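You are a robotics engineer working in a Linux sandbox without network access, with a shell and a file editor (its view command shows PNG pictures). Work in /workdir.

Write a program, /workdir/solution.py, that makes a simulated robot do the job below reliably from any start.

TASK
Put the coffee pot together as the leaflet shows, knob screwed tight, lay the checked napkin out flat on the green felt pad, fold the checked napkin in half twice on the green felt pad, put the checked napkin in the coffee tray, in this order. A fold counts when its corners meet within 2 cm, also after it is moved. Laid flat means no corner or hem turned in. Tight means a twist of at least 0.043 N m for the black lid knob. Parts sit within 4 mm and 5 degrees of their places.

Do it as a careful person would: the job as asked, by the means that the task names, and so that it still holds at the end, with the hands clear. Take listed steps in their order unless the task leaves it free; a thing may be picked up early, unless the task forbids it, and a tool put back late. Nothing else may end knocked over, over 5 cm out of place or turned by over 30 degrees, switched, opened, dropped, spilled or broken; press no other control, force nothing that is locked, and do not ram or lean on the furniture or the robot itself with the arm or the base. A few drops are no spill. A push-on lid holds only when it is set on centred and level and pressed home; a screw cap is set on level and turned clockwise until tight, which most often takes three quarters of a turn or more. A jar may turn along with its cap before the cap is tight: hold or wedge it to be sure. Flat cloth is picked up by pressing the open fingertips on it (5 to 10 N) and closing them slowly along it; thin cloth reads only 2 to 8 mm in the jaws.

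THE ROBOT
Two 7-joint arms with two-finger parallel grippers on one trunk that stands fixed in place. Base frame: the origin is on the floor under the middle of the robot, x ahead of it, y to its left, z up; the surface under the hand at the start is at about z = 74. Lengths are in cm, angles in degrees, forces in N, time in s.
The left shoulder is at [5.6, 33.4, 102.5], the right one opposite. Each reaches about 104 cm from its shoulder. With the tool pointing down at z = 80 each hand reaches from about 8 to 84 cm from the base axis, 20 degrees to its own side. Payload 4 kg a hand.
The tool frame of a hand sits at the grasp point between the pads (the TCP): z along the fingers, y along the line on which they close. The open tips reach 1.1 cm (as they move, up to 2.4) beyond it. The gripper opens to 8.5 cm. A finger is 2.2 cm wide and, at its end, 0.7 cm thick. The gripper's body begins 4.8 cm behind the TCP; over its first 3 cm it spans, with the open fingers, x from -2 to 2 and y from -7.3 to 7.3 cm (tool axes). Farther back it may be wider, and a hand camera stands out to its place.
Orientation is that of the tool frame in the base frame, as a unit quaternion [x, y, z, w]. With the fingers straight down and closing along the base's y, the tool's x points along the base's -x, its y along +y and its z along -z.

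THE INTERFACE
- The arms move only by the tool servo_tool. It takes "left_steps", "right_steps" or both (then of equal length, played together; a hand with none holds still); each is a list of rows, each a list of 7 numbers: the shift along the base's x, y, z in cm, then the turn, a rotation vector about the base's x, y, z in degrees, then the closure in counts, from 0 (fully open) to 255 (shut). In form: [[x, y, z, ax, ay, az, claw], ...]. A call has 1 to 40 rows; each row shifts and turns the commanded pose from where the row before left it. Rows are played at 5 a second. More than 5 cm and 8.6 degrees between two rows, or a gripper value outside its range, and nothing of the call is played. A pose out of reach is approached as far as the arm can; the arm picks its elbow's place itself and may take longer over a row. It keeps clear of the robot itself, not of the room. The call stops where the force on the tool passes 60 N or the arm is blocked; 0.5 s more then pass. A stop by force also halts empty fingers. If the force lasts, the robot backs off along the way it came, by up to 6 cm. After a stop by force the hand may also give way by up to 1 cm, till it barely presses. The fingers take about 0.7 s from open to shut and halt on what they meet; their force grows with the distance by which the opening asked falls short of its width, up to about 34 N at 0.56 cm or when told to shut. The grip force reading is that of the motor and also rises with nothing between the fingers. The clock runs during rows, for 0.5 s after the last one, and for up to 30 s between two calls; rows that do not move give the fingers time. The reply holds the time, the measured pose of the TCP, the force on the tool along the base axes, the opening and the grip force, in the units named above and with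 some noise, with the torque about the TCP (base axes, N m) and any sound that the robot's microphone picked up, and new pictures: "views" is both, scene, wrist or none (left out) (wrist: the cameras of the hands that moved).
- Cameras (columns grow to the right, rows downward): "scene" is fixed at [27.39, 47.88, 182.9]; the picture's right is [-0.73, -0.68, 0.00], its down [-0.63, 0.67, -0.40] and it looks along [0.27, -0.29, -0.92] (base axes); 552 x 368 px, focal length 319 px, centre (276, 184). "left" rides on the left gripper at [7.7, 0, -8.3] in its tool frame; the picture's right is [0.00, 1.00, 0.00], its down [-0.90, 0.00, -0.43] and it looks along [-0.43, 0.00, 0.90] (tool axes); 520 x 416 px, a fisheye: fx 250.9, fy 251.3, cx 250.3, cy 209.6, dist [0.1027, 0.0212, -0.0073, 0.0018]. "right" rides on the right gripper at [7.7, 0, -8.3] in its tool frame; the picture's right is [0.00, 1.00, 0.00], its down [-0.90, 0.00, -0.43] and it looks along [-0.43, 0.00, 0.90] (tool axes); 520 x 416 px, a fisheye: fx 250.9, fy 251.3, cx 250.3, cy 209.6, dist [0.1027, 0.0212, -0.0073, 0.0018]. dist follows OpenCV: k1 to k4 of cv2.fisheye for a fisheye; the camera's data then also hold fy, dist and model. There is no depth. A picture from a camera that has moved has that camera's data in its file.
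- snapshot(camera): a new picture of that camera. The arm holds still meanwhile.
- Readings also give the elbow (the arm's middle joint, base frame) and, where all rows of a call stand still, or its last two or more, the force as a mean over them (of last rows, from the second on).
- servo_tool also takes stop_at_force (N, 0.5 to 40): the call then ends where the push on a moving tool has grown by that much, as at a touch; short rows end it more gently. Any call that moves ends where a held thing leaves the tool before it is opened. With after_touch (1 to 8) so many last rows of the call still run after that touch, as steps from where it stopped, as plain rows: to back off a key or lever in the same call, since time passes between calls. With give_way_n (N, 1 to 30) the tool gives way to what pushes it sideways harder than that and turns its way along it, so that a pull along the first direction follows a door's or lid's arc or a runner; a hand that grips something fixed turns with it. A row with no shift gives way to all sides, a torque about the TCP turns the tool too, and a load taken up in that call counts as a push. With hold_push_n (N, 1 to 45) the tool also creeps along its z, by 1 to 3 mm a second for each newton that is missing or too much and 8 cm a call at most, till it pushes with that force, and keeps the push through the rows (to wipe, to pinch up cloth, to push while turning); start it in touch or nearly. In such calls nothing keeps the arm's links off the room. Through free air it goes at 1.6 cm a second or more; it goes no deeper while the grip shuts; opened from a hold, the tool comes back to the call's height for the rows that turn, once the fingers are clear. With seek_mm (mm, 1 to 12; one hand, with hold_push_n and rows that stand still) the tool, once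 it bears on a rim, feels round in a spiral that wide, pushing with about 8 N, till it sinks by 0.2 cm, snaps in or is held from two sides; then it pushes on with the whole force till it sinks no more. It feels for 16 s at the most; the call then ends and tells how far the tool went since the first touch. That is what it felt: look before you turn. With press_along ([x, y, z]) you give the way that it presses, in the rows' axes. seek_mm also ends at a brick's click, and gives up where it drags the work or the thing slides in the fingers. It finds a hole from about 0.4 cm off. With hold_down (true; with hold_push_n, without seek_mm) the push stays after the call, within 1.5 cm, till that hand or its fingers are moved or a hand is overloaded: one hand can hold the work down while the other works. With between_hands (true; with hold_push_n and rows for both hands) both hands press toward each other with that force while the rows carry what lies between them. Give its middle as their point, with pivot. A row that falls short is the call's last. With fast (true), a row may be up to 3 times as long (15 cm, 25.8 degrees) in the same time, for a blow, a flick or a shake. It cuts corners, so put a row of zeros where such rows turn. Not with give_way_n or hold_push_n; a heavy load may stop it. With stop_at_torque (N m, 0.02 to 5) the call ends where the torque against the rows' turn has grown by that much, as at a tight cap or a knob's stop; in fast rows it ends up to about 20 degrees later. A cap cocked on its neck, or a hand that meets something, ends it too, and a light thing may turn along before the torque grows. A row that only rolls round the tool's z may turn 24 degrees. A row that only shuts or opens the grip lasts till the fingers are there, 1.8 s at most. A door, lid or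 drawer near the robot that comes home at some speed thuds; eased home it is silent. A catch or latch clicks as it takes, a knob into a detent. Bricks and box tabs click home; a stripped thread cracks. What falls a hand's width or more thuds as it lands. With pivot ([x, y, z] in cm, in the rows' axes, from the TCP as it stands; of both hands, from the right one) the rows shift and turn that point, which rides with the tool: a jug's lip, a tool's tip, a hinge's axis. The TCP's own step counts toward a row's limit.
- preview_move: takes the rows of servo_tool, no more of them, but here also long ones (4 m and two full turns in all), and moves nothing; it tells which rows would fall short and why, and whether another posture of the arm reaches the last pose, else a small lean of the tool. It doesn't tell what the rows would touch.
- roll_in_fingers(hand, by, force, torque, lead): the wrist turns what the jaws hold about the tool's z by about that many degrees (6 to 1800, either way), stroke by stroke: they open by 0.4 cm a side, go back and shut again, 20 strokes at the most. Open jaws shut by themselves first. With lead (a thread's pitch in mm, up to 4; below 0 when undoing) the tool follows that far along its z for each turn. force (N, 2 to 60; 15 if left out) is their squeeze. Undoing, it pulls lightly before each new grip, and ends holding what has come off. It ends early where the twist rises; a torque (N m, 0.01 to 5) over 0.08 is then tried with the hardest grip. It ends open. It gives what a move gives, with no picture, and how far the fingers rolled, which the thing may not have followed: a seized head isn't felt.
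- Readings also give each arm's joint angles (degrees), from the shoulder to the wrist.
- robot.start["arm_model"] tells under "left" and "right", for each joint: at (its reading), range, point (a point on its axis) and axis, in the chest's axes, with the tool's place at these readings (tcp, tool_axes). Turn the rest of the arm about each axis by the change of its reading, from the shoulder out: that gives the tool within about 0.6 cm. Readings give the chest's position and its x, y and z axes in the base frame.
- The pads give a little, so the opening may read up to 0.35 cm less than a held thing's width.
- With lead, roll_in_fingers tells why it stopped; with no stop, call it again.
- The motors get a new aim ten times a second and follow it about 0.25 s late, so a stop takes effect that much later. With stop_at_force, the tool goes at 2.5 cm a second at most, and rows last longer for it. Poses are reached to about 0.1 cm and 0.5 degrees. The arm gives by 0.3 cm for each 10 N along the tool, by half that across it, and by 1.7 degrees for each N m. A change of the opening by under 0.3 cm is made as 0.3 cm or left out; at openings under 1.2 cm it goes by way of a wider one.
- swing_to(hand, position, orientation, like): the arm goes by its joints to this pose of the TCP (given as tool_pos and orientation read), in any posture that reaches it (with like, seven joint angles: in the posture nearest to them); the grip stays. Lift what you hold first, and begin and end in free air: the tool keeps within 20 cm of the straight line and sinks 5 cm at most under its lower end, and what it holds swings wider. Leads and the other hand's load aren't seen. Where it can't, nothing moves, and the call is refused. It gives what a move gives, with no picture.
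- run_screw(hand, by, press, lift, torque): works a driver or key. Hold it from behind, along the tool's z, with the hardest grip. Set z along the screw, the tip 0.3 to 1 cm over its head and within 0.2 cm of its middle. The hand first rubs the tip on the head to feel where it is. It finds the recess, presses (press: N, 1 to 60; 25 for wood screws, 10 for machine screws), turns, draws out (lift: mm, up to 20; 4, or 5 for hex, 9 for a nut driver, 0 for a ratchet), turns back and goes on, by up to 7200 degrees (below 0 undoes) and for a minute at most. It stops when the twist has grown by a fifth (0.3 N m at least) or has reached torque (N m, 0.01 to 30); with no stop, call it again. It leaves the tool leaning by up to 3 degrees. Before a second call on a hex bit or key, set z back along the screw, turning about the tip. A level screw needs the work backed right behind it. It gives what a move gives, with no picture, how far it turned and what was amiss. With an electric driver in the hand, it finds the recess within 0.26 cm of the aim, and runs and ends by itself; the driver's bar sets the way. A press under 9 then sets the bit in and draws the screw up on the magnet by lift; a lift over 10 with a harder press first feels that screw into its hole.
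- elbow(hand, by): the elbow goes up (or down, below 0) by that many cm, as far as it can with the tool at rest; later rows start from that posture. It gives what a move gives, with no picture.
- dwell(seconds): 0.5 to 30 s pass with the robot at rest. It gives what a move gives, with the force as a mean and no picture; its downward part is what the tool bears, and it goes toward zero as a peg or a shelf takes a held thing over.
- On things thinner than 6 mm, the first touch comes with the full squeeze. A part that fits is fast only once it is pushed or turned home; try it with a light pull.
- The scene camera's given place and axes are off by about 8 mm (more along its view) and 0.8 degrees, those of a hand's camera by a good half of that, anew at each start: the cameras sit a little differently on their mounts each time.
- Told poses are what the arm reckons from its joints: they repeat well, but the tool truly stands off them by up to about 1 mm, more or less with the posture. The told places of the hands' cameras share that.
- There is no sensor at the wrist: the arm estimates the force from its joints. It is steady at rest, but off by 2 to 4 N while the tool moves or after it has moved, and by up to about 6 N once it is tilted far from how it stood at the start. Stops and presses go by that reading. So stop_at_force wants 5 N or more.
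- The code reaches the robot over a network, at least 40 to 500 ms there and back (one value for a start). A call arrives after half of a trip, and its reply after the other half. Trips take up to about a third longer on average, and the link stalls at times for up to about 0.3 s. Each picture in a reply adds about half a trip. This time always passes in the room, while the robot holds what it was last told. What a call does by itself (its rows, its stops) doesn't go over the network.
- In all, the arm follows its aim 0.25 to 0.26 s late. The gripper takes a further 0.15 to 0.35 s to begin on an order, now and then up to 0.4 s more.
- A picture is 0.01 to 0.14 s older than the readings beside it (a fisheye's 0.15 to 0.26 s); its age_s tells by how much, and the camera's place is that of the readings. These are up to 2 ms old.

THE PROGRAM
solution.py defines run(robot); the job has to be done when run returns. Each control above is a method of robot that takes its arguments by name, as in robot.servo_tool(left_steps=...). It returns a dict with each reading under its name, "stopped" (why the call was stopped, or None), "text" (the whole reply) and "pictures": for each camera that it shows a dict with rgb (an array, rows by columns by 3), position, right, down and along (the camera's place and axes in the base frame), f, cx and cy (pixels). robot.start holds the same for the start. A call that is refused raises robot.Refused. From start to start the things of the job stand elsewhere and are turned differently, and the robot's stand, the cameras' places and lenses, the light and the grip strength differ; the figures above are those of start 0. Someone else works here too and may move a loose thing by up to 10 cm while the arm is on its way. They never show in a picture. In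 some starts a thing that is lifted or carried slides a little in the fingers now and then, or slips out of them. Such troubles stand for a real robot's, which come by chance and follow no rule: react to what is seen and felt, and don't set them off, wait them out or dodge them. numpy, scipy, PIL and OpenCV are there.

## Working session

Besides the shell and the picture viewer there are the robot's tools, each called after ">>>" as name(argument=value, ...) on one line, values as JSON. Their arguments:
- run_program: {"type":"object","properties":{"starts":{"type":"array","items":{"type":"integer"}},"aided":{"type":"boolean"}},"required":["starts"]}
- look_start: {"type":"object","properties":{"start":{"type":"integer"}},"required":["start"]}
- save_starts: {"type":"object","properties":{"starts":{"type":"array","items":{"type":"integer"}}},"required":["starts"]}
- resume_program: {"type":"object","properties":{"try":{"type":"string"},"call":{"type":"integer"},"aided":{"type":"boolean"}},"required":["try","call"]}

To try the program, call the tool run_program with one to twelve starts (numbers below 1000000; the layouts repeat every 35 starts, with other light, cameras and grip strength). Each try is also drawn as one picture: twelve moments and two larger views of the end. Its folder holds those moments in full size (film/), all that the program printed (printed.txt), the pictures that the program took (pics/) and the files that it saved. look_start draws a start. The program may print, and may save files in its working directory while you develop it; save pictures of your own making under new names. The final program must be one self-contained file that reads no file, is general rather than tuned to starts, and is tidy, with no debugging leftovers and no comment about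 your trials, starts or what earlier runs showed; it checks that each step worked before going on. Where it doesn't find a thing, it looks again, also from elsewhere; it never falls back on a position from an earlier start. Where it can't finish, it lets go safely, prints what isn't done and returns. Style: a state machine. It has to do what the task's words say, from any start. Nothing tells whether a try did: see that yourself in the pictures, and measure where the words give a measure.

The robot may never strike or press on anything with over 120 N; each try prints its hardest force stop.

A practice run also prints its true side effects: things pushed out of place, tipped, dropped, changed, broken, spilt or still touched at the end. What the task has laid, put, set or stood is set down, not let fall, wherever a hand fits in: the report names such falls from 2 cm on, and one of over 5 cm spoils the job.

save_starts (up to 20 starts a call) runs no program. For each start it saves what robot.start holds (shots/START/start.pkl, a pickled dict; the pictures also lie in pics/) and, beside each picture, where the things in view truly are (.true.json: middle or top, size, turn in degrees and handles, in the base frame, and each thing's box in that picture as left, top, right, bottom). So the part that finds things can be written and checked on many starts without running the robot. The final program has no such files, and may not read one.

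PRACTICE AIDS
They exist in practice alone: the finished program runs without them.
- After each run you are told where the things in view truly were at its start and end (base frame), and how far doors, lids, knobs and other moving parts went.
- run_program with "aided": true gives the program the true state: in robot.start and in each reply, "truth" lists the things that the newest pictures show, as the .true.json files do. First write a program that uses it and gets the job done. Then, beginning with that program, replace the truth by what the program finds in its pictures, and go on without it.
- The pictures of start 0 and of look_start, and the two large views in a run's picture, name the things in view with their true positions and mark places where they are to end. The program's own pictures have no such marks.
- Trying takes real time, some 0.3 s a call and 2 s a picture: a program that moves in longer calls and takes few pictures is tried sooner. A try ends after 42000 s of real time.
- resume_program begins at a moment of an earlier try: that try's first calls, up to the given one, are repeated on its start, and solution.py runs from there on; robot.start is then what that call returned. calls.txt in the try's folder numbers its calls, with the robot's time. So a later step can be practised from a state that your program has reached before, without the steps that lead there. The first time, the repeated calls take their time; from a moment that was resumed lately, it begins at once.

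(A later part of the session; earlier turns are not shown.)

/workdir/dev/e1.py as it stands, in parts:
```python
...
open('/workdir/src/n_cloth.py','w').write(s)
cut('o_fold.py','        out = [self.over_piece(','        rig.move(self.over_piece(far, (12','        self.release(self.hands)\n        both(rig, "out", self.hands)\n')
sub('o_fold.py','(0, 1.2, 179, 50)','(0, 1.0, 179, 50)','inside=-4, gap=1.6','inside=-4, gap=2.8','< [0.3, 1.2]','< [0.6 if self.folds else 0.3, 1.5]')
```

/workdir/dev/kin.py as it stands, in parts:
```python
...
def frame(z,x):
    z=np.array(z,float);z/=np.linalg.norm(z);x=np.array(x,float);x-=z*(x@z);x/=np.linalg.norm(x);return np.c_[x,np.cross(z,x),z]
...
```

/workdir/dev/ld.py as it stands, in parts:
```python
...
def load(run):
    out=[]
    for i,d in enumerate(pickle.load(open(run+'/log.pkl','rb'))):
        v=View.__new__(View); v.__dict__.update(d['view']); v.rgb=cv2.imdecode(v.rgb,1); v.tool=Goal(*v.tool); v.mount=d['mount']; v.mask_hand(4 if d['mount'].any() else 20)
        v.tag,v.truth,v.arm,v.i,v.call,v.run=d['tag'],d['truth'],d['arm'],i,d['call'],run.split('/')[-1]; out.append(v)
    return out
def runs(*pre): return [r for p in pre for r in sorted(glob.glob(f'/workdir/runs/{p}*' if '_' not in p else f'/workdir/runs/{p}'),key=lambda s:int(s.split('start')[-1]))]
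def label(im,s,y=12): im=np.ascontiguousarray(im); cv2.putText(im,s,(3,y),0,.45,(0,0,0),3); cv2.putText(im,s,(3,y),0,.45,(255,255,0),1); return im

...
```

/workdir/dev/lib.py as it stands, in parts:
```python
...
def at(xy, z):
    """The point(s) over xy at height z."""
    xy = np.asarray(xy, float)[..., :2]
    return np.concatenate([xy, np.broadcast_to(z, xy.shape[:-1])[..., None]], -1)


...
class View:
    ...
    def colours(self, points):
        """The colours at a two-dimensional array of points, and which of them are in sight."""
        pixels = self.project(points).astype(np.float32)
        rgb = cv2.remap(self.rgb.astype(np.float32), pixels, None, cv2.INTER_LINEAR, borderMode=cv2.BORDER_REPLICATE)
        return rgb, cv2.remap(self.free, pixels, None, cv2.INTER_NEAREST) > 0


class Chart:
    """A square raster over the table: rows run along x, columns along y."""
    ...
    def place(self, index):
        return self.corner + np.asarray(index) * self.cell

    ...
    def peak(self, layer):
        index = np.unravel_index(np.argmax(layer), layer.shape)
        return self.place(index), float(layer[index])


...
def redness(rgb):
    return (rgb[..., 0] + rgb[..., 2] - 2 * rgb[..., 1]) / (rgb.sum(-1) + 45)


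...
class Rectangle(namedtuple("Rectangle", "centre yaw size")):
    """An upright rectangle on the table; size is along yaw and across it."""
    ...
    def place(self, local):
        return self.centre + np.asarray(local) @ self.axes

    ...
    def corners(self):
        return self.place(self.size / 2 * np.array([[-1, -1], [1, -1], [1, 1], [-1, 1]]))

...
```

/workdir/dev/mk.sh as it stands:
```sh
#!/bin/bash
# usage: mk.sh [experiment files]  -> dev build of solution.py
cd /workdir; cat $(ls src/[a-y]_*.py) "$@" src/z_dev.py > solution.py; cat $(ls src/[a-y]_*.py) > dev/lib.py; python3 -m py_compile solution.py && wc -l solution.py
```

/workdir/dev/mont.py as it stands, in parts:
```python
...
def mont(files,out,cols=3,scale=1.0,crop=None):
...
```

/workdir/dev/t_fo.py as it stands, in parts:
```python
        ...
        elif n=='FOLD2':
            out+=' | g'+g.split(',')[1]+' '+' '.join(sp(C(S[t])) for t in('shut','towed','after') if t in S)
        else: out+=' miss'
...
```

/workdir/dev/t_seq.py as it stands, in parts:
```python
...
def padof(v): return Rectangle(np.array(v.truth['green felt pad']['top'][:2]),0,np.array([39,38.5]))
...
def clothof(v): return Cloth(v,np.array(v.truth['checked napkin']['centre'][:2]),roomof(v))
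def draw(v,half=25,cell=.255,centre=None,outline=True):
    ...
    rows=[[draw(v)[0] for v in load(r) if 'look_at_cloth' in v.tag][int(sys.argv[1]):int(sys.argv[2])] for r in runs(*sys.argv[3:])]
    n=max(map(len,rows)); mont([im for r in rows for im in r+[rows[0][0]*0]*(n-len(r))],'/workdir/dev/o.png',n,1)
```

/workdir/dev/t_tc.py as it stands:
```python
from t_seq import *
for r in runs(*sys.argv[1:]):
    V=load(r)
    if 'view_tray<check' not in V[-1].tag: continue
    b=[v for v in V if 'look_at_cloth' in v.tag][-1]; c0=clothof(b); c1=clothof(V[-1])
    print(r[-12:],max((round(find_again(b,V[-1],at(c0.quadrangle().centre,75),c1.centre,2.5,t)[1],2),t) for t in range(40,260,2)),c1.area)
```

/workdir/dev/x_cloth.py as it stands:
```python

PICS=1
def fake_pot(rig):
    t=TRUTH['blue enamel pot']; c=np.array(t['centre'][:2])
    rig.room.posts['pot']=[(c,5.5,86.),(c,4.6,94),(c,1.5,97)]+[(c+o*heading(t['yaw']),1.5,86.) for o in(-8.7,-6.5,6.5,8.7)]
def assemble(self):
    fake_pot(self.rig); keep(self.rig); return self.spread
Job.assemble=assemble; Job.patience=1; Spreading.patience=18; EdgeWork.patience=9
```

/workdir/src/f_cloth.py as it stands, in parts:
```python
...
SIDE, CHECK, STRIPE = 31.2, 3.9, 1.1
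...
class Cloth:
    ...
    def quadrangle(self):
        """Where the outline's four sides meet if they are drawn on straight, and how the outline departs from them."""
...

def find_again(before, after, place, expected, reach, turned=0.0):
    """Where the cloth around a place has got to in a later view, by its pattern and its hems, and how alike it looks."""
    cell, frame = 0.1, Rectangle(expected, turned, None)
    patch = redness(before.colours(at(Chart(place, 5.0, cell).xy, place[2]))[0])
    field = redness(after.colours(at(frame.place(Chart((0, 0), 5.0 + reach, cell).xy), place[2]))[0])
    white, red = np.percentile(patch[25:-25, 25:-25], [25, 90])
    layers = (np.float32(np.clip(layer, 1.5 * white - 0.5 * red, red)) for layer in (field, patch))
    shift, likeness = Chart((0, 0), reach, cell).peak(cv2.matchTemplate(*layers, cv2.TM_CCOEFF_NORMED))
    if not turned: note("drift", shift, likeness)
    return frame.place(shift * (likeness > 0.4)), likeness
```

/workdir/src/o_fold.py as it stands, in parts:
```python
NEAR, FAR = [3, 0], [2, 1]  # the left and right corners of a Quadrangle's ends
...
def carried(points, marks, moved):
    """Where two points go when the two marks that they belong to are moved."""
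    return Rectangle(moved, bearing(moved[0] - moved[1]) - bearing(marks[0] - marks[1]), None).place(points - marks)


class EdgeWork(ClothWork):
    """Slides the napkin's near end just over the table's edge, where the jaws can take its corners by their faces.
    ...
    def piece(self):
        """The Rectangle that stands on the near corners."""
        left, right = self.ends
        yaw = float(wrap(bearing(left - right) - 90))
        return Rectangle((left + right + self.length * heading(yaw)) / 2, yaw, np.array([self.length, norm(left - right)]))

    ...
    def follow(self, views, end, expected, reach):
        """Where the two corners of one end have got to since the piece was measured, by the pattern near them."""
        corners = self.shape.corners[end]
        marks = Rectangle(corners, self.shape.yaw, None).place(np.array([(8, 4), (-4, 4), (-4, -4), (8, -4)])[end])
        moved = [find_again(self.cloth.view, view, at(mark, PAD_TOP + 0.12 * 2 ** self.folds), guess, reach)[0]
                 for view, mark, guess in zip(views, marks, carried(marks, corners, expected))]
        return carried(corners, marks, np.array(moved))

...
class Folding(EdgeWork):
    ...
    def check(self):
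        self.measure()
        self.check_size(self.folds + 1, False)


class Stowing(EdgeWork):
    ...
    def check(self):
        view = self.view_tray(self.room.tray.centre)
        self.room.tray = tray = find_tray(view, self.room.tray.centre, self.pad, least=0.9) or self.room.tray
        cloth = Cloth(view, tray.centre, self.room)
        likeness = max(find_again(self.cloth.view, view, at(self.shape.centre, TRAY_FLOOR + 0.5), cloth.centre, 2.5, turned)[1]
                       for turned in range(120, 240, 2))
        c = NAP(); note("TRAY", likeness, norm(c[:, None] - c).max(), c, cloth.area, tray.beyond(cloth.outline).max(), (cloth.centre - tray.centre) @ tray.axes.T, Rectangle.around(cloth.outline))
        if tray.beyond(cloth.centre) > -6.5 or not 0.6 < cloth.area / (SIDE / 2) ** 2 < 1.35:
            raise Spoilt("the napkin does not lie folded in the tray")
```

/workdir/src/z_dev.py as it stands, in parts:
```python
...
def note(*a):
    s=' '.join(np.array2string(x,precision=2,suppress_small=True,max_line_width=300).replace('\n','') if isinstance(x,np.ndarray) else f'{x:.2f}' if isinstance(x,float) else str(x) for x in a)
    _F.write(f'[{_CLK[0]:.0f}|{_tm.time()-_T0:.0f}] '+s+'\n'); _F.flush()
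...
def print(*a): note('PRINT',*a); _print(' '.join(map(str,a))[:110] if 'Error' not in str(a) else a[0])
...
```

```bash
cd /workdir; cat > /tmp/e.py <<'E'
import sys; sys.path.insert(0,'/workdir/dev'); from ed import *
cut('f_cloth.py','def find_again(',None,'''def find_again(before, after, place, expected, reach, turned=0.0, half=5.0):
    """Where the cloth around a place has got to in a later view, by its pattern and its hems, and how alike it looks."""
    def pattern(view, frame, size):
        local = Chart((0, 0), size, cell).xy
        red = redness(view.colours(at(frame.place(local), place[2]))[0])
        white, stripe = np.percentile(red[np.abs(local).max(-1) < 2.5], [25, 90])
        return np.float32(np.clip(red, 1.5 * white - 0.5 * stripe, stripe))

    cell, there = 0.1, Rectangle(expected, turned, None)
    match = cv2.matchTemplate(pattern(after, there, half + reach), pattern(before, Rectangle(place[:2], 0, None), half), cv2.TM_CCOEFF_NORMED)
    shift, likeness = Chart((0, 0), reach, cell).peak(match)
    if not turned: note("drift", shift, likeness)
    return there.place(shift * (likeness > 0.4)), likeness
''')
sub('o_fold.py','cloth.centre, 2.5, turned)[1]','cloth.centre, 2.5, turned, 6)[1]')
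E
python3 /tmp/e.py; dev/mk.sh dev/x_cloth.py; cd dev; sed -i 's/2.5,t)/2.5,t,6)/' t_tc.py; python3 t_tc.py 074 066; cat > t_fl.py <<'E'
from t_seq import *
builtins.note=lambda *a:print('  ',*a,end='')
for r in runs(*sys.argv[1:]):
    V=load(r); n=0
    for v in V:
        if 'look_at_cloth' in v.tag: b=v
        elif 'slide_to_edge' in v.tag:
            E=EdgeWork.__new__(EdgeWork); E.cloth=clothof(b); E.shape=E.cloth.quadrangle(); E.folds=int(round(np.log2(1000/E.cloth.area))); p=padof(v); E.ends=E.shape.corners[NEAR]
            ready=Rectangle(p.place([-22-(1.1,1.7,2.2)[E.folds]+E.length/2,(-2.6,-7,-5)[E.folds]]),0,E.piece.size)
            print(r[-7:],E.folds,end=''); far=E.follow([v,v],FAR,ready.corners[FAR],5); e=E.follow([v,v],NEAR,carried(E.shape.corners[NEAR],E.shape.corners[FAR],far),1.7); print(' ',(e-ready.corners[NEAR]).ravel())
E
python3 t_fl.py 074 | sed 's/drift//g; s/\(0\.[0-9][0-9]\)[0-9]*/\1/g; s/  */ /g'
```

```text
1973 solution.py
s/074_start0 (0.62, 176) 238.27499999999998
s/074_start1 (0.93, 106) 229.67999999999998
s/074_start2 (0.92, 122) 232.4475
s/074_start3 (0.95, 172) 257.6925
s/074_start4 (0.83, 130) 227.295
s/074_start5 (0.94, 208) 224.23499999999999
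/074_start44 (0.92, 94) 257.6925
/074_start45 (0.94, 118) 233.8425
/074_start47 (0.94, 98) 257.625
/074_start50 (0.45, 198) 197.1
s/066_start8 (0.91, 166) 258.3675
/066_start10 (0.85, 106) 242.2575
/066_start11 (0.92, 216) 247.36499999999998
/066_start14 (0.78, 84) 264.7575
/066_start17 (0.89, 92) 268.56
/066_start19 (0.47, 194) 219.6
_start0 0 [ 0.3 -1.1] 0.98 [ 0. -0.8] 0.96 [ 0. -0.1] 0.98 [-0.1 0.1] 0.96 [-0.02 -0.21 0.55 0.02]
_start0 0 [ 0.2 -1.2] 0.98 [-0.3 -1. ] 0.94 [ 0. -0.1] 0.98 [-0.2 0.2] 0.94 [-0.06 -0.04 0.1 0.18]
_start0 1 [ 0.2 -0.5] 0.97 [ 0.3 -0.5] 0.96 [0.4 0.6] 0.86 [0. 0.5] 0.83 [0.44 0.39 0.16 0.3 ]
_start0 2 [ 0. -0.1] 0.93 [-0.5 0. ] 0.90 [0. 0.] 0.92 [-0.1 0.1] 0.91 [-0.14 0.07 -0.14 0.14]
_start1 0 [0.2 0.3] 0.97 [0.1 0.5] 0.98 [-0.2 -0.1] 0.99 [-0.1 -0.2] 0.98 [ 0.1 0.11 -0.06 0.15]
_start1 1 [ 0.3 -1.1] 0.95 [ 0.1 -0.9] 0.91 [0. 0.4] 0.86 [-0.3 0.4] 0.83 [ 0.22 0.22 -0.1 0.2 ]
_start1 2 [0.3 0.4] 0.97 [0.1 0.2] 0.96 [-0.1 0. ] 0.98 [-0.1 0. ] 0.97 [-0.03 0.22 -0.17 0.2 ]
_start2 0 [0.1 0.1] 0.98 [-0.2 0. ] 0.98 [-0.2 -0.1] 0.99 [-0.4 0.1] 0.98 [ 0.21 0.11 -0.21 0.24]
_start2 1 [ 1. -0.1] 0.90 [ 0.7 -0.4] 0.92 [0.1 0.2] 0.74 [-0.2 0.2] 0.83 [0.83 0.84 0.5 0.74]
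_start2 1 [ 0.2 -0.5] 0.92 [ 0. -0.7] 0.94 [0.6 0.5] 0.66 [0.1 0.3] 0.80 [0.59 0.61 0.04 0.43]
_start2 1 [-0.2 -0.2] 0.94 [-0.4 -0.5] 0.96 [0.6 0.1] 0.73 [0.2 0.1] 0.84 [ 0.12 0.39 -0.2 0.3 ]
_start2 2 [0.5 0.3] 0.97 [0.4 0. ] 0.98 [0. 0.] 0.98 [0. 0.] 0.98 [0.1 0.03 0.07 0.01]
_start3 0 [ 0.1 -0.4] 0.89 [ 0.3 -0.6] 0.93 [-0.1 -0.1] 0.94 [-0.1 -0.2] 0.94 [ 0.01 -0.12 0.14 -0.05]
_start3 1 [ 0.2 -0.4] 0.98 [ 0.5 -0.1] 0.98 [0.1 0.3] 0.95 [-0.1 0.2] 0.97 [ 0.27 0.07 0.23 -0.03]
_start3 2 [0.6 0.3] 0.95 [0.5 0.1] 0.94 [-0.1 0.1] 0.95 [0. 0.] 0.94 [ 0.03 -0.09 0.19 -0.19]
_start4 0 [ 0.3 -0.1] 0.91 [ 0.3 -0.2] 0.95 [-0.2 0. ] 0.88 [-0.3 0. ] 0.98 [ 0.36 -0.14 0.24 -0.04]
_start4 1 [ 0.4 -1.3] 0.63 [ 0.6 -1.3] 0.70 [0.3 1.1] 0.52 [-0.2 1.1] 0.62 [0.21 0.24 0.1 0.16]
_start4 2 [ 0.4 -0.1] 0.95 [ 0.1 -0.1] 0.96 [0. 0.] 0.90 [0. 0.] 0.93 [ 0.02 -0. 0. 0.01]
_start5 0 [ 0.3 -0.4] 0.98 [0.2 0.1] 0.98 [-0.1 0.1] 0.95 [-0.2 0. ] 0.98 [0.11 0.1 0.06 0.2 ]
_start5 1 [ 0.4 -0.7] 0.92 [ 0.2 -0.4] 0.93 [0. 0.2] 0.88 [-0.1 0.2] 0.93 [ 0.05 0.33 -0.01 0.35]
_start5 2 [0.3 0.6] 0.98 [0.2 0.5] 0.98 [-0.1 0. ] 0.98 [0. 0.] 0.97 [-0.01 0.19 0.18 0.12]
_start6 0 [ 0.3 -0.3] 0.97 [-0.2 0.3] 0.96 [0. 0.] 0.96 [-0.4 0.1] 0.98 [ 0.1 -0.03 0.01 0.06]
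_start6 1 [ 0.8 -0.5] 0.88 [ 0.4 -0.2] 0.89 [0. 0.2] 0.85 [-0.1 0.1] 0.85 [0.18 0.3 0.15 0.24]
_start7 0 [0.1 1.6] 0.86 [1.6 2.1] 0.82 [-0.2 0.1] 0.80 [-0.1 0. ] 0.71 [-0.27 -0.57 2.52 -0.51]
_start7 0 [0.1 1.5] 0.85 [1.7 2.1] 0.82 [-0.2 0.3] 0.80 [-0.1 0.1] 0.70 [-0.28 -0.6 2.65 -0.53]
_start7 0 [0. 1.6] 0.86 [1.6 2.1] 0.81 [-0.2 0.2] 0.78 [-0.1 0.1] 0.72 [-0.38 -0.59 2.55 -0.52]
start44 0 [ 1.9 -1.7] 0.91 [ 0.5 -1.4] 0.84 [-0.1 0.1] 0.86 [-0.4 0.1] 0.85 [ 2.09 0.68 -0.08 0.59]
start44 0 [ 0.3 -0.6] 0.90 [ 0.2 -0.4] 0.83 [-0.1 -0.1] 0.96 [-0.2 0.1] 0.93 [ 0.15 -0.01 0.01 -0.02]
start44 0 [ 0.1 -0.6] 0.98 [ 0.2 -0.4] 0.97 [-0.1 -0.1] 0.98 [-0.2 0.2] 0.96 [-0.09 -0.24 0.05 -0.15]
start44 1 [ 0.7 -0.6] 0.93 [ 0.7 -0.3] 0.86 [0. 0.5] 0.84 [-0.2 0.5] 0.77 [ 0.01 -0.03 0.52 -0.06]
start44 2 [0.8 0.2] 0.62 [0.8 0. ] 0.82 [1.7 1.7] 0.46 [0. 0.] 0.75 [ 2.65 2.88 -0.25 1.21]
start45 0 [-0.1 0.3] 0.98 [-0.2 -0.1] 0.98 [0. 0.] 0.97 [-0.2 0. ] 0.98 [0.19 0.07 0.14 0.1 ]
start45 0 [-0.3 0.3] 0.98 [-0.3 -0.1] 0.98 [0. 0.1] 0.97 [-0.3 0.1] 0.98 [-0.01 0.09 -0.06 0.12]
start45 1 [-0.1 -0.5] 0.92 [-0.1 -0.6] 0.93 [0.2 0.6] 0.79 [-0.2 0.5] 0.87 [ 0.34 0.72 -0.1 0.64]
start45 2 [0. 0.2] 0.98 [-0.3 0.3] 0.97 [0. 0.1] 0.97 [-0.1 0. ] 0.98 [ 0.05 0.14 -0.18 0.11]
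start47 0 [-0.1 0.4] 0.97 [0.3 0.4] 0.97 [-0.4 -0.1] 0.96 [-0.1 -0.3] 0.93 [ 0.16 -0.09 0.01 -0.08]
start47 1 [ 0.8 -1.5] 0.93 [ 0.4 -1.1] 0.90 [0. 0.7] 0.84 [-0.2 0.6] 0.79 [ 0.02 -0. 0.25 -0.11]
start47 2 [ 1. -0.2] 0.98 [ 0.8 -0.4] 0.97 [0. 0.] 0.98 [0. 0.] 0.98 [ 0.25 -0.18 0.14 -0.16]
start50 0 [0.1 0. ] 0.95 [-0.2 -0.5] 0.92 [0. 0.] 0.93 [-0.1 0. ] 0.91 [ 0.05 -0.06 -0.18 -0.04]
start50 1 [-0.1 -1.5] 0.91 [-0.4 -1.3] 0.90 [0.1 0.6] 0.84 [-0.2 0.5] 0.81 [ 0.15 0.3 -0.39 0.25]
start50 2 [0.1 0. ] 0.98 [-0.2 -0.3] 0.96 [ 0. -0.1] 0.97 [0. 0.] 0.97 [-0.05 -0.11 -0.09 -0.08]
```

```bash
cd /workdir; cat > /tmp/e.py <<'E'
import sys; sys.path.insert(0,'/workdir/dev'); from ed import *
sub('f_cloth.py','''        white, stripe = np.percentile(red[np.abs(local).max(-1) < 2.5], [25, 90])
        return np.float32(np.clip(red, 1.5 * white - 0.5 * stripe, stripe))
''','''        check = red[np.abs(local).max(-1) < CHECK / 2]
        return np.float32(np.clip((red - check.mean()) / (check.std() + 1e-4), -1.6, 1.6))
''')
sub('o_fold.py','or not 0.6 < cloth.area / (SIDE / 2) ** 2 < 1.35:','or cloth.area > 1.25 * (SIDE / 2) ** 2 or likeness < 0.7:')
E
python3 /tmp/e.py; dev/mk.sh dev/x_cloth.py; cd dev; python3 t_tc.py 074 066 | awk '{printf "%s %s %s; ",$1,$2,$3}'; echo; python3 t_fl.py 074 | sed 's/drift//g; s/\[[^]]*\]//g; s/\(0\.[0-9][0-9]\)[0-9]*/\1/g; s/  */ /g' | tr '\n' ';'
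```

```text
1973 solution.py
s/074_start0 (0.59, 176); s/074_start1 (0.93, 106); s/074_start2 (0.93, 122); s/074_start3 (0.96, 82); s/074_start4 (0.87, 130); s/074_start5 (0.95, 208); /074_start44 (0.94, 92); /074_start45 (0.94, 118); /074_start47 (0.93, 98); /074_start50 (0.47, 198); s/066_start8 (0.92, 166); /066_start10 (0.92, 106); /066_start11 (0.94, 216); /066_start14 (0.87, 84); /066_start17 (0.95, 92); /066_start19 (0.49, 192); 
_start0 0 0.99 0.94 0.98 0.96 ;_start0 0 0.98 0.92 0.97 0.94 ;_start0 1 0.97 0.97 0.87 0.81 ;_start0 2 0.93 0.89 0.91 0.91 ;_start1 0 0.98 0.99 0.99 0.98 ;_start1 1 0.95 0.91 0.86 0.80 ;_start1 2 0.99 0.99 0.98 0.97 ;_start2 0 0.98 0.98 0.99 0.99 ;_start2 1 0.92 0.95 0.72 0.83 ;_start2 1 0.93 0.96 0.65 0.79 ;_start2 1 0.95 0.97 0.72 0.83 ;_start2 2 0.99 0.99 0.98 0.98 ;_start3 0 0.89 0.93 0.94 0.94 ;_start3 1 0.99 0.99 0.96 0.97 ;_start3 2 0.98 0.96 0.96 0.94 ;_start4 0 0.97 0.95 0.93 0.98 ;_start4 1 0.61 0.72 0.44 0.61 ;_start4 2 0.97 0.98 0.95 0.96 ;_start5 0 0.99 0.98 0.96 0.98 ;_start5 1 0.92 0.93 0.87 0.93 ;_start5 2 0.99 0.99 0.98 0.97 ;_start6 0 0.98 0.97 0.98 0.96 ;_start6 1 0.90 0.87 0.83 0.83 ;_start7 0 0.88 0.82 0.80 0.66 ;_start7 0 0.88 0.82 0.80 0.66 ;_start7 0 0.88 0.82 0.78 0.67 ;start44 0 0.93 0.84 0.86 0.84 ;start44 0 0.97 0.95 0.97 0.95 ;start44 0 0.99 0.97 0.98 0.96 ;start44 1 0.94 0.88 0.83 0.75 ;start44 2 0.94 0.93 0.90 0.91 ;start45 0 0.99 0.99 0.97 0.98 ;start45 0 0.99 0.99 0.98 0.98 ;start45 1 0.92 0.95 0.77 0.87 ;start45 2 0.99 0.99 0.98 0.98 ;start47 0 0.98 0.98 0.96 0.94 ;start47 1 0.94 0.91 0.85 0.78 ;start47 2 0.99 0.99 0.98 0.98 ;start50 0 0.96 0.93 0.94 0.91 ;start50 1 0.93 0.91 0.84 0.78 ;start50 2 0.99 0.98 0.97 0.98 ;
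```

```bash
cd /workdir/dev; python3 - <<'E'
from t_seq import *
ims=[]
for r in runs('074_start4','074_start2'):
    V=load(r); k=[i for i,v in enumerate(V) if 'slide_to_edge' in v.tag][1]
    ims+=[draw(V[j],20,.1,outline=False)[0] for j in (k-2,k-1,k)]+[cv2.resize(V[k+1].rgb[:,50:466],(401,401))]
mont(ims,'o.png',4,1)
E
```

```text
(no output)
```

>>> run_program(starts=[8,11,13,14,15,16,17,18,19,35,41,42], aided=true)

```text
start 8: the program ran to its end; ended at 471 s after 191 calls; force stops 0; side effects: none; picture: runs/075_start8/film.png
truly, at the start (base frame, cm): blue enamel pot middle [70.8, 23.2, 80.0], turned 0.0 degrees; filter chamber middle [67.5, 35.0, 78.0], turned -90.0 degrees; coffee tamper middle [74.7, 47.2, 76.7], turned 142.0 degrees; water sieve middle [50.7, 42.6, 74.9], turned 95.0 degrees; enamel lid middle [52.0, 21.6, 75.5], turned -84.0 degrees; black lid knob middle [51.5, 30.7, 75.1], turned 150.0 degrees; checked napkin middle [51.8, -40.8, 75.6], its own corners [[45.0, -32.5, 74.1], [41.5, -40.5, 75.0], [62.3, -44.3, 74.2], [52.2, -35.5, 74.8]], 23% lying open; green felt pad top [58.0, -4.7, 74.4], turned -90.0 degrees; coffee tray top [87.5, -28.6, 74.5], turned -118.0 degrees
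truly, at the end (base frame, cm): blue enamel pot middle [70.8, 23.2, 80.0], turned 0.0 degrees; filter chamber middle [67.5, 35.0, 78.0], turned -90.0 degrees; coffee tamper middle [74.7, 47.2, 76.7], turned 142.0 degrees; water sieve middle [50.7, 42.6, 74.9], turned 95.0 degrees; enamel lid middle [52.0, 21.6, 75.5], turned -84.0 degrees; black lid knob middle [51.5, 30.7, 75.1], turned 150.0 degrees; checked napkin middle [88.1, -27.4, 74.9], its own corners [[96.4, -24.3, 75.1], [96.7, -22.8, 74.6], [96.9, -23.0, 74.6], [96.9, -23.5, 74.6]], 25% lying open; green felt pad top [58.0, -4.7, 74.4], turned -90.0 degrees; coffee tray top [87.5, -28.6, 74.5], turned -118.0 degrees

start 11: the program ran to its end; ended at 793 s after 278 calls; force stops 0; side effects: none; picture: runs/075_start11/film.png
truly, at the start (base frame, cm): blue enamel pot middle [71.1, 21.6, 80.0], turned 2.0 degrees; filter chamber middle [74.5, 39.7, 78.0], turned -148.0 degrees; coffee tamper middle [48.2, 49.2, 76.7], turned -108.0 degrees; water sieve middle [48.1, 35.1, 74.9], turned -69.0 degrees; enamel lid middle [42.0, 20.2, 75.5], turned -169.0 degrees; black lid knob middle [58.9, 41.3, 75.1], turned 66.0 degrees; checked napkin middle [49.3, -39.8, 75.9], its own corners [[46.1, -30.7, 74.1], [40.6, -36.5, 74.1], [53.1, -41.2, 78.1], [56.5, -35.7, 74.7]], 20% lying open; green felt pad top [58.0, -4.7, 74.4], turned -90.0 degrees; coffee tray top [88.7, -34.3, 74.5], turned -57.0 degrees
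truly, at the end (base frame, cm): blue enamel pot middle [71.1, 21.6, 80.0], turned 2.0 degrees; filter chamber middle [74.5, 39.7, 78.0], turned -148.0 degrees; coffee tamper middle [48.2, 49.2, 76.7], turned -108.0 degrees; water sieve middle [48.1, 35.1, 74.9], turned -69.0 degrees; enamel lid middle [42.0, 20.2, 75.5], turned -169.0 degrees; black lid knob middle [58.9, 41.3, 75.1], turned 66.0 degrees; checked napkin middle [86.9, -32.8, 75.0], its own corners [[90.1, -24.0, 76.6], [91.4, -24.8, 75.5], [91.3, -24.5, 75.7], [88.7, -24.6, 76.0]], 24% lying open; green felt pad top [58.0, -4.7, 74.4], turned -90.0 degrees; coffee tray top [88.7, -34.3, 74.5], turned -57.0 degrees
lay_by_two: the fingers do not hold the cloth
lay_by_two: the fingers do not hold the cloth

start 13: the program ran to its end; ended at 567 s after 198 calls; force stops 0; side effects: none; picture: runs/075_start13/film.png
truly, at the start (base frame, cm): blue enamel pot middle [63.7, 44.4, 80.0], turned -17.0 degrees; filter chamber middle [73.7, 63.9, 78.0], turned 22.0 degrees; coffee tamper middle [54.6, 68.2, 76.7], turned -154.0 degrees; water sieve middle [44.7, 54.9, 74.9], turned -95.0 degrees; enamel lid middle [43.6, 42.0, 75.5], turned 95.0 degrees; black lid knob middle [55.3, 58.0, 75.1], turned 154.0 degrees; checked napkin middle [51.6, -18.9, 75.7], its own corners [[46.5, -10.7, 74.1], [41.6, -17.0, 75.5], [56.3, -21.3, 74.1], [54.8, -14.6, 74.1]], 24% lying open; green felt pad top [58.0, 15.3, 74.4], turned -90.0 degrees; coffee tray top [74.3, -21.2, 74.5], turned -93.0 degrees
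truly, at the end (base frame, cm): blue enamel pot middle [63.7, 44.4, 80.0], turned -17.0 degrees; filter chamber middle [73.7, 63.9, 78.0], turned 22.0 degrees; coffee tamper middle [54.6, 68.2, 76.7], turned -154.0 degrees; water sieve middle [44.7, 54.9, 74.9], turned -95.0 degrees; enamel lid middle [43.6, 42.0, 75.5], turned 95.0 degrees; black lid knob middle [55.3, 58.0, 75.1], turned 154.0 degrees; checked napkin middle [57.2, 13.3, 74.8], its own corners [[51.2, 5.2, 74.5], [50.9, 6.5, 74.6], [49.3, 6.6, 74.5], [48.9, 6.3, 74.5]], 26% lying open; green felt pad top [58.0, 15.3, 74.4], turned -90.0 degrees; coffee tray top [74.3, -21.2, 74.5], turned -93.0 degrees
lay_by_two: the fingers do not hold the cloth
the napkin does not lie as it should after 2 folds
Not done: laying the napkin out flat; folding the napkin twice; putting the napkin in the tray.

start 14: the program ran to its end; ended at 496 s after 181 calls; force stops 0; side effects: none; picture: runs/075_start14/film.png
truly, at the start (base frame, cm): blue enamel pot middle [65.1, 20.4, 80.0], turned 8.0 degrees; filter chamber middle [66.8, 35.6, 78.0], turned -86.0 degrees; coffee tamper middle [63.9, 48.9, 76.7], turned -88.0 degrees; water sieve middle [51.6, 49.4, 74.9], turned 11.0 degrees; enamel lid middle [44.1, 27.0, 75.5], turned 164.0 degrees; black lid knob middle [53.7, 31.8, 75.1], turned -87.0 degrees; checked napkin middle [47.7, -38.5, 76.0], its own corners [[40.4, -29.7, 74.1], [37.3, -39.1, 74.7], [58.4, -42.7, 74.1], [52.2, -31.3, 75.6]], 28% lying open; green felt pad top [58.0, -4.7, 74.4], turned -90.0 degrees; coffee tray top [78.9, -39.7, 74.5], turned -99.0 degrees
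truly, at the end (base frame, cm): blue enamel pot middle [65.1, 20.4, 80.0], turned 8.0 degrees; filter chamber middle [66.8, 35.6, 78.0], turned -86.0 degrees; coffee tamper middle [63.9, 48.9, 76.7], turned -88.0 degrees; water sieve middle [51.6, 49.4, 74.9], turned 11.0 degrees; enamel lid middle [44.1, 27.0, 75.5], turned 164.0 degrees; black lid knob middle [53.7, 31.8, 75.1], turned -87.0 degrees; checked napkin middle [57.3, -6.6, 74.6], its own corners [[72.4, -14.2, 76.1], [42.3, -15.0, 75.2], [43.3, -14.7, 75.6], [73.5, -11.7, 75.1]], 52% lying open; green felt pad top [58.0, -4.7, 74.4], turned -90.0 degrees; coffee tray top [78.9, -39.7, 74.5], turned -99.0 degrees
lay_by_two: the fingers do not hold the cloth
the napkin does not lie as it should after 1 folds
Not done: laying the napkin out flat; folding the napkin twice; putting the napkin in the tray.

start 15: the program ran to its end; ended at 718 s after 288 calls; force stops 0; side effects: none; picture: runs/075_start15/film.png
truly, at the start (base frame, cm): blue enamel pot middle [66.5, 32.0, 80.0], turned 174.0 degrees; filter chamber middle [69.5, 45.6, 78.0], turned -89.0 degrees; coffee tamper middle [42.1, 45.3, 76.7], turned -6.0 degrees; water sieve middle [56.1, 52.1, 74.9], turned 142.0 degrees; enamel lid middle [44.5, 28.3, 75.5], turned -124.0 degrees; black lid knob middle [74.5, 57.0, 75.1], turned -22.0 degrees; checked napkin middle [48.4, -28.6, 75.8], its own corners [[40.6, -19.2, 74.1], [37.6, -28.3, 74.1], [56.3, -29.8, 74.1], [48.0, -24.2, 75.7]], 26% lying open; green felt pad top [58.0, 5.3, 74.4], turned -90.0 degrees; coffee tray top [89.0, -19.6, 74.5], turned -99.0 degrees
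truly, at the end (base frame, cm): blue enamel pot middle [66.5, 32.0, 80.0], turned 174.0 degrees; filter chamber middle [69.5, 45.6, 78.0], turned -89.0 degrees; coffee tamper middle [42.1, 45.3, 76.7], turned -6.0 degrees; water sieve middle [56.1, 52.1, 74.9], turned 142.0 degrees; enamel lid middle [44.5, 28.3, 75.5], turned -124.0 degrees; black lid knob middle [74.5, 57.0, 75.1], turned -22.0 degrees; checked napkin middle [89.7, -19.7, 74.8], its own corners [[96.0, -11.9, 75.0], [96.0, -13.2, 76.0], [95.3, -11.2, 74.6], [95.5, -11.3, 75.2]], 26% lying open; green felt pad top [58.0, 5.3, 74.4], turned -90.0 degrees; coffee tray top [89.0, -19.6, 74.5], turned -99.0 degrees
lay_by_two: the fingers do not hold the cloth

start 16: the program ran to its end; ended at 533 s after 200 calls; force stops 0; side effects: none; picture: runs/075_start16/film.png
truly, at the start (base frame, cm): blue enamel pot middle [60.8, 32.5, 80.0], turned 100.0 degrees; filter chamber middle [67.7, 55.5, 78.0], turned -172.0 degrees; coffee tamper middle [54.2, 58.2, 76.7], turned 33.0 degrees; water sieve middle [46.1, 42.8, 74.9], turned -103.0 degrees; enamel lid middle [42.9, 29.1, 75.5], turned 75.0 degrees; black lid knob middle [40.4, 58.2, 75.1], turned 112.0 degrees; checked napkin middle [51.0, -24.2, 75.6], its own corners [[43.1, -16.3, 74.1], [40.8, -23.6, 75.4], [60.7, -28.3, 74.1], [53.3, -19.2, 75.9]], 26% lying open; green felt pad top [58.0, 5.3, 74.4], turned -90.0 degrees; coffee tray top [84.9, -28.4, 74.5], turned -95.0 degrees
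truly, at the end (base frame, cm): blue enamel pot middle [60.8, 32.5, 80.0], turned 100.0 degrees; filter chamber middle [67.7, 55.5, 78.0], turned -172.0 degrees; coffee tamper middle [54.2, 58.2, 76.7], turned 33.0 degrees; water sieve middle [46.1, 42.8, 74.9], turned -103.0 degrees; enamel lid middle [42.9, 29.1, 75.5], turned 75.0 degrees; black lid knob middle [40.4, 58.2, 75.1], turned 112.0 degrees; checked napkin middle [85.1, -28.1, 74.8], its own corners [[91.3, -20.2, 74.9], [91.7, -20.3, 74.8], [92.1, -20.4, 75.0], [92.0, -20.7, 74.8]], 27% lying open; green felt pad top [58.0, 5.3, 74.4], turned -90.0 degrees; coffee tray top [84.9, -28.4, 74.5], turned -95.0 degrees

start 17: the program ran to its end; ended at 532 s after 193 calls; force stops 0; side effects: none; picture: runs/075_start17/film.png
truly, at the start (base frame, cm): blue enamel pot middle [65.5, 29.9, 80.1], turned -178.0 degrees; filter chamber middle [50.5, 47.7, 78.0], turned 176.0 degrees; coffee tamper middle [72.4, 46.0, 76.7], turned -47.0 degrees; water sieve middle [70.3, 60.0, 74.9], turned 90.0 degrees; enamel lid middle [44.5, 30.9, 75.5], turned 14.0 degrees; black lid knob middle [61.5, 39.9, 75.1], turned -170.0 degrees; checked napkin middle [50.1, -22.1, 75.9], its own corners [[45.6, -11.6, 74.5], [42.9, -19.5, 75.1], [47.4, -23.9, 78.1], [55.0, -15.7, 74.1]], 21% lying open; green felt pad top [58.0, 5.3, 74.4], turned -90.0 degrees; coffee tray top [74.8, -31.8, 74.5], turned -84.0 degrees
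truly, at the end (base frame, cm): blue enamel pot middle [65.5, 29.9, 80.1], turned -178.0 degrees; filter chamber middle [50.5, 47.7, 78.0], turned 176.0 degrees; coffee tamper middle [72.4, 46.0, 76.7], turned -47.0 degrees; water sieve middle [70.3, 60.0, 74.9], turned 90.0 degrees; enamel lid middle [44.5, 30.9, 75.5], turned 14.0 degrees; black lid knob middle [61.5, 39.9, 75.1], turned -170.0 degrees; checked napkin middle [73.1, -30.0, 74.8], its own corners [[80.1, -23.0, 75.2], [80.3, -23.0, 75.0], [80.8, -22.6, 74.8], [80.8, -23.3, 74.7]], 26% lying open; green felt pad top [58.0, 5.3, 74.4], turned -90.0 degrees; coffee tray top [74.8, -31.8, 74.5], turned -84.0 degrees; coffee tray middle [74.8, -31.8, 75.5], turned -84.0 degrees
lay_by_two: no clear way for the left hand

start 18: the program ran to its end; ended at 534 s after 201 calls; force stops 0; side effects: none; picture: runs/075_start18/film.png
truly, at the start (base frame, cm): blue enamel pot middle [71.5, 40.7, 80.0], turned 17.0 degrees; filter chamber middle [75.7, 61.2, 78.0], turned -126.0 degrees; coffee tamper middle [38.7, 58.3, 76.7], turned 105.0 degrees; water sieve middle [52.5, 56.2, 74.9], turned -135.0 degrees; enamel lid middle [45.9, 38.2, 75.5], turned -34.0 degrees; black lid knob middle [62.3, 62.1, 75.1], turned -148.0 degrees; checked napkin middle [51.1, -16.0, 75.8], its own corners [[46.0, -4.3, 74.4], [42.3, -10.6, 74.5], [58.5, -19.0, 74.1], [57.2, -12.3, 74.1]], 25% lying open; green felt pad top [58.0, 15.3, 74.4], turned -90.0 degrees; coffee tray top [83.0, -19.7, 74.5], turned -115.0 degrees
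truly, at the end (base frame, cm): blue enamel pot middle [71.5, 40.7, 80.0], turned 17.0 degrees; filter chamber middle [75.7, 61.2, 78.0], turned -126.0 degrees; coffee tamper middle [38.7, 58.3, 76.7], turned 105.0 degrees; water sieve middle [52.5, 56.2, 74.9], turned -135.0 degrees; enamel lid middle [45.9, 38.2, 75.5], turned -34.0 degrees; black lid knob middle [62.3, 62.1, 75.1], turned -148.0 degrees; checked napkin middle [83.4, -19.9, 74.8], its own corners [[92.2, -15.3, 74.7], [92.0, -15.6, 75.3], [91.9, -14.1, 74.6], [91.9, -14.0, 74.6]], 26% lying open; green felt pad top [58.0, 15.3, 74.4], turned -90.0 degrees; coffee tray top [83.0, -19.7, 74.5], turned -115.0 degrees
lay_by_one: the fingers do not hold the cloth

start 19: the program ran to its end; ended at 475 s after 197 calls; force stops 0; side effects: none; picture: runs/075_start19/film.png
truly, at the start (base frame, cm): blue enamel pot middle [71.3, 37.1, 80.0], turned 5.0 degrees; filter chamber middle [74.3, 50.6, 78.0], turned -101.0 degrees; coffee tamper middle [41.0, 57.2, 76.7], turned 55.0 degrees; water sieve middle [48.2, 42.4, 74.9], turned 158.0 degrees; enamel lid middle [68.7, 66.0, 75.5], turned -87.0 degrees; black lid knob middle [58.2, 49.2, 75.1], turned 119.0 degrees; checked napkin middle [48.9, -19.9, 75.5], its own corners [[40.8, -10.1, 74.1], [38.7, -20.4, 74.3], [56.4, -21.4, 74.1], [49.0, -15.1, 74.4]], 23% lying open; green felt pad top [58.0, 10.3, 74.4], turned -90.0 degrees; coffee tray top [83.3, -21.7, 74.5], turned -62.0 degrees; coffee tray middle [83.3, -21.7, 75.5], turned -62.0 degrees
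truly, at the end (base frame, cm): blue enamel pot middle [71.3, 37.1, 80.0], turned 5.0 degrees; filter chamber middle [74.3, 50.6, 78.0], turned -101.0 degrees; coffee tamper middle [41.0, 57.2, 76.7], turned 55.0 degrees; water sieve middle [48.2, 42.4, 74.9], turned 158.0 degrees; enamel lid middle [68.7, 66.0, 75.5], turned -87.0 degrees; black lid knob middle [58.2, 49.2, 75.1], turned 119.0 degrees; checked napkin middle [81.7, -19.5, 74.9], its own corners [[85.7, -11.5, 75.7], [85.5, -10.3, 75.1], [86.2, -10.5, 74.6], [85.1, -10.4, 75.9]], 24% lying open; green felt pad top [58.0, 10.3, 74.4], turned -90.0 degrees; coffee tray top [84.0, -21.5, 74.5], turned -61.0 degrees

start 35: the program ran to its end; ended at 575 s after 215 calls; force stops 0; side effects: none; picture: runs/075_start35/film.png
truly, at the start (base frame, cm): blue enamel pot middle [68.5, 41.0, 80.0], turned 4.0 degrees; filter chamber middle [67.9, 66.3, 78.0], turned -10.0 degrees; coffee tamper middle [57.4, 54.8, 76.7], turned -101.0 degrees; water sieve middle [46.2, 59.4, 74.9], turned 87.0 degrees; enamel lid middle [40.1, 39.5, 75.5], turned -43.0 degrees; black lid knob middle [46.9, 68.3, 75.1], turned 116.0 degrees; checked napkin middle [49.2, -12.9, 75.8], its own corners [[43.3, -4.1, 74.1], [40.6, -12.7, 74.6], [50.3, -15.0, 79.6], [51.6, -5.1, 74.1]], 20% lying open; green felt pad top [58.0, 15.3, 74.4], turned -90.0 degrees; coffee tray top [84.9, -15.4, 74.5], turned -112.0 degrees
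truly, at the end (base frame, cm): blue enamel pot middle [68.5, 41.0, 80.0], turned 4.0 degrees; filter chamber middle [67.9, 66.3, 78.0], turned -10.0 degrees; coffee tamper middle [57.4, 54.8, 76.7], turned -101.0 degrees; water sieve middle [46.2, 59.4, 74.9], turned 87.0 degrees; enamel lid middle [40.1, 39.5, 75.5], turned -43.0 degrees; black lid knob middle [46.9, 68.3, 75.1], turned 116.0 degrees; checked napkin middle [84.3, -14.7, 74.8], its own corners [[93.0, -9.8, 75.4], [93.1, -9.2, 74.7], [92.8, -9.2, 75.1], [93.3, -9.6, 74.9]], 26% lying open; green felt pad top [58.0, 15.3, 74.4], turned -90.0 degrees; coffee tray top [84.9, -15.4, 74.5], turned -112.0 degrees

start 41: the program ran to its end; ended at 726 s after 274 calls; force stops 0; side effects: none; picture: runs/075_start41/film.png
truly, at the start (base frame, cm): blue enamel pot middle [65.7, 30.9, 80.0], turned -23.0 degrees; filter chamber middle [64.2, 56.2, 78.0], turned -9.0 degrees; coffee tamper middle [59.9, 45.7, 76.7], turned 90.0 degrees; water sieve middle [45.4, 42.1, 74.9], turned -94.0 degrees; enamel lid middle [45.1, 28.4, 75.5], turned -84.0 degrees; black lid knob middle [46.5, 54.9, 75.1], turned 83.0 degrees; checked napkin middle [48.2, -25.6, 76.1], its own corners [[44.6, -15.5, 74.1], [42.4, -24.4, 76.1], [49.9, -27.5, 78.4], [50.7, -18.9, 75.2]], 19% lying open; green felt pad top [58.0, 5.3, 74.4], turned -90.0 degrees; coffee tray top [82.0, -27.7, 74.5], turned -59.0 degrees; coffee tray middle [82.0, -27.7, 75.5], turned -59.0 degrees
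truly, at the end (base frame, cm): blue enamel pot middle [65.7, 30.9, 80.0], turned -23.0 degrees; filter chamber middle [64.2, 56.2, 78.0], turned -9.0 degrees; coffee tamper middle [59.9, 45.7, 76.7], turned 90.0 degrees; water sieve middle [45.4, 42.1, 74.9], turned -94.0 degrees; enamel lid middle [44.5, 29.1, 75.5], turned -83.0 degrees; black lid knob middle [46.5, 54.9, 75.1], turned 83.0 degrees; checked napkin middle [47.9, -0.5, 75.0], its own corners [[45.6, 7.2, 74.9], [55.2, -7.1, 74.6], [55.3, -10.7, 74.5], [55.0, -9.7, 74.7]], 28% lying open; green felt pad top [58.0, 5.3, 74.4], turned -90.0 degrees; coffee tray top [82.0, -27.7, 74.5], turned -59.0 degrees
lay_by_two: the fingers do not hold the cloth
lay_by_two: the fingers do not hold the cloth
lay_by_two: the fingers do not hold the cloth
the napkin does not lie as it should after 2 folds
Not done: laying the napkin out flat; folding the napkin twice; putting the napkin in the tray.

start 42: the program ran to its end; ended at 547 s after 209 calls; force stops 0; side effects: none; picture: runs/075_start42/film.png
truly, at the start (base frame, cm): blue enamel pot middle [68.4, 40.0, 80.0], turned -3.0 degrees; filter chamber middle [67.9, 52.7, 78.0], turned -81.0 degrees; coffee tamper middle [50.1, 54.6, 76.7], turned 36.0 degrees; water sieve middle [50.0, 67.5, 74.9], turned 104.0 degrees; enamel lid middle [46.3, 39.4, 75.5], turned -94.0 degrees; black lid knob middle [62.7, 63.2, 75.1], turned 28.0 degrees; checked napkin middle [48.9, -18.4, 76.1], its own corners [[41.9, -8.6, 74.1], [40.3, -19.7, 74.1], [50.7, -18.5, 80.0], [50.6, -11.0, 74.1]], 20% lying open; green felt pad top [58.0, 15.3, 74.4], turned -90.0 degrees; coffee tray top [75.4, -18.1, 74.5], turned -87.0 degrees
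truly, at the end (base frame, cm): blue enamel pot middle [68.4, 40.0, 80.0], turned -3.0 degrees; filter chamber middle [67.9, 52.7, 78.0], turned -81.0 degrees; coffee tamper middle [50.1, 54.6, 76.7], turned 36.0 degrees; water sieve middle [50.0, 67.5, 74.9], turned 104.0 degrees; enamel lid middle [46.2, 40.2, 75.5], turned -97.0 degrees; black lid knob middle [62.7, 63.2, 75.1], turned 28.0 degrees; checked napkin middle [74.3, -17.9, 74.8], its own corners [[81.0, -10.5, 75.4], [80.7, -9.7, 75.4], [80.4, -10.2, 75.4], [81.6, -10.2, 74.6]], 26% lying open; green felt pad top [58.0, 15.3, 74.4], turned -90.0 degrees; coffee tray top [75.6, -18.5, 74.5], turned -86.0 degrees; coffee tray middle [75.6, -18.5, 75.5], turned -86.0 degrees
```

```bash
cd /workdir/dev; sed -i "s/('shut','towed','after')/('shut','towed','low','after')/" t_fo.py; python3 t_fo.py 075; cp o.png o1.png; cat > t_tr.py <<'E'
from t_seq import *
ims=[]
for r in runs(*sys.argv[1:]):
    V=load(r)
    if 'view_tray<check' not in V[-1].tag: continue
    ims+=[label(V[-2].rgb[60:400,70:430].copy(),r[-8:]),label(cv2.resize(V[-1].rgb[50:270,134:367],(360,340)),r[-8:])]
mont(ims,'/workdir/dev/o.png',6,0.75)
E
python3 t_tr.py 075; grep -h 'TRAY' ../runs/075_start{8,11,15,16,17,18,19,35,42}/log.txt | sed 's/\[\[.*\]\]//; s/Rectangle.*yaw/yaw/' | cut -c1-75
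```

```text
075/8   L[-0.2  0.3  0.3] R[-0.3 -0.5 -0.1] | g0.2,0.2 n[-0.8 -0.1  0.3] f[-0.4 -0.1  0.0] d[-0.5 -0.4  1.2] =1.8 | g0.52 1.8 1.5 1.5 1.6
075/11  L[ 0.0  0.7  0.6] R[-0.1  0.5  1.0] | g0.2,0.2 n[ 1.2  0.6 -0.5] f[-0.6 -0.1 -0.3] d[ 0.5  0.8  1.0] =2.1 | g0.4 3.2 3.1 3.0 2.8
075/13  L[-1.6  0.4  0.7] R[-1.7 -0.4 -0.4] | g0.19,0.16 n[ 0.7  2.1 -0.4] f[-0.1 -1.4 -0.1] d[ 0.4  0.0  0.2] =2.2
075/14  L[-2.3  1.2 -1.0] R[-0.2  1.0  0.4]
075/15  L[ 0.3  0.2  0.6] R[-0.3 -0.7  1.3] | g1.04,0.22 n[ 0.7  0.0 -0.9] f[-0.1  0.3 -0.4] d[-0.7 -0.4  0.5] =1.6 | g0.37 1.3 1.9 1.9 2.5
075/16  L[-0.1  0.8 -0.2] R[-0.5  0.6  0.3] | g0.21,0.21 n[ 0.9  0.0  0.0] f[-0.5 -0.5  0.0] d[ 0.3 -0.2  0.1] =1.0 | g0.36 1.3 1.3 1.2 0.9
075/17  L[ 0.3  1.5  0.5] R[ 1.0  0.5 -0.3] | g0.2,0.2 n[ 0.5  0.7  0.1] f[-1.3  0.0  0.0] d[ 0.5  0.9  0.3] =2.0 | g0.28 1.7 1.3 1.4 0.9
075/18  L[ 0.2  0.6  0.0] R[-0.7 -0.1  1.9] | g0.19,0.19 n[ 0.1 -0.1 -0.3] f[-0.4  0.2 -0.1] d[-1.0 -0.6  0.3] =1.3 | g0.35 1.1 1.5 1.5 1.7
075/19  L[-0.5  0.5  0.4] R[ 0.2 -0.1  0.1] | g0.21,0.21 n[-1.0 -0.2  0.1] f[-0.5 -0.4 -0.3] d[-0.0  0.6  1.2] =1.7 | g0.39 2.2 1.9 2.0 1.7
075/35  L[-0.8  1.4  0.0] R[ 0.6  0.4  0.8] | g0.24,0.19 n[ 0.5  0.6  0.8] f[-0.7 -0.5 -0.2] d[ 0.3 -0.2  0.3] =1.2 | g0.27 1.0 0.9 0.9 0.9
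075/41  L[-3.3 -0.2  0.6] R[-3.1 -0.3  0.5] | g0.2,0.17 n[-9.4 16.9  0.2] f[-0.1  3.6  0.1] d[-5.0  7.6  0.3] =20.4
075/42  L[-0.7  0.0  0.9] R[ 0.6 -0.5  0.1] | g0.2,0.2 n[ 0.1 -0.5 -0.1] f[ 0.0  0.4  0.4] d[ 1.0  0.9  0.1] =1.6 | g0.33 1.5 1.1 1.0 1.4
L [-0.3  0.6  0.5] [ 1.1  0.5  0.5]
R [-0.2 -0.1  0.3] [ 1.1  0.5  0.7]
2 [ 0.3  0.0  0.3] [ 1.5  2.2  0.4]
[466|877] TRAY 0.94 1.61  246.04 -1.20 [ 1.09 -0.14] yaw=-19.25930786132812
[788|1550] TRAY 0.91 2.75  230.65 -1.21 [-1.76 -0.68] yaw=22.75097846984863
[711|1334] TRAY 0.90 2.54  256.86 -1.21 [-0.05 -0.5 ] yaw=7.666796684265137
[526|967] TRAY 0.97 0.87  262.37 -1.23 [-0.1  -0.04] yaw=4.467158794403076,
[524|921] TRAY 0.95 0.91  255.78 -1.20 [-1.73 -1.29] yaw=0.6510668396949768
[527|972] TRAY 0.94 1.75  264.80 -1.20 [ 0.11 -0.33] yaw=-14.03627014160156
[468|849] TRAY 0.95 1.71  242.48 -1.20 [-2.28 -0.98] yaw=27.474458694458008
[567|1142] TRAY 0.97 0.93  254.72 -1.21 [0.12 0.7 ] yaw=-11.611480712890625
[540|1063] TRAY 0.97 1.44  256.09 -1.20 [-0.32 -1.33] yaw=5.492322444915771
```

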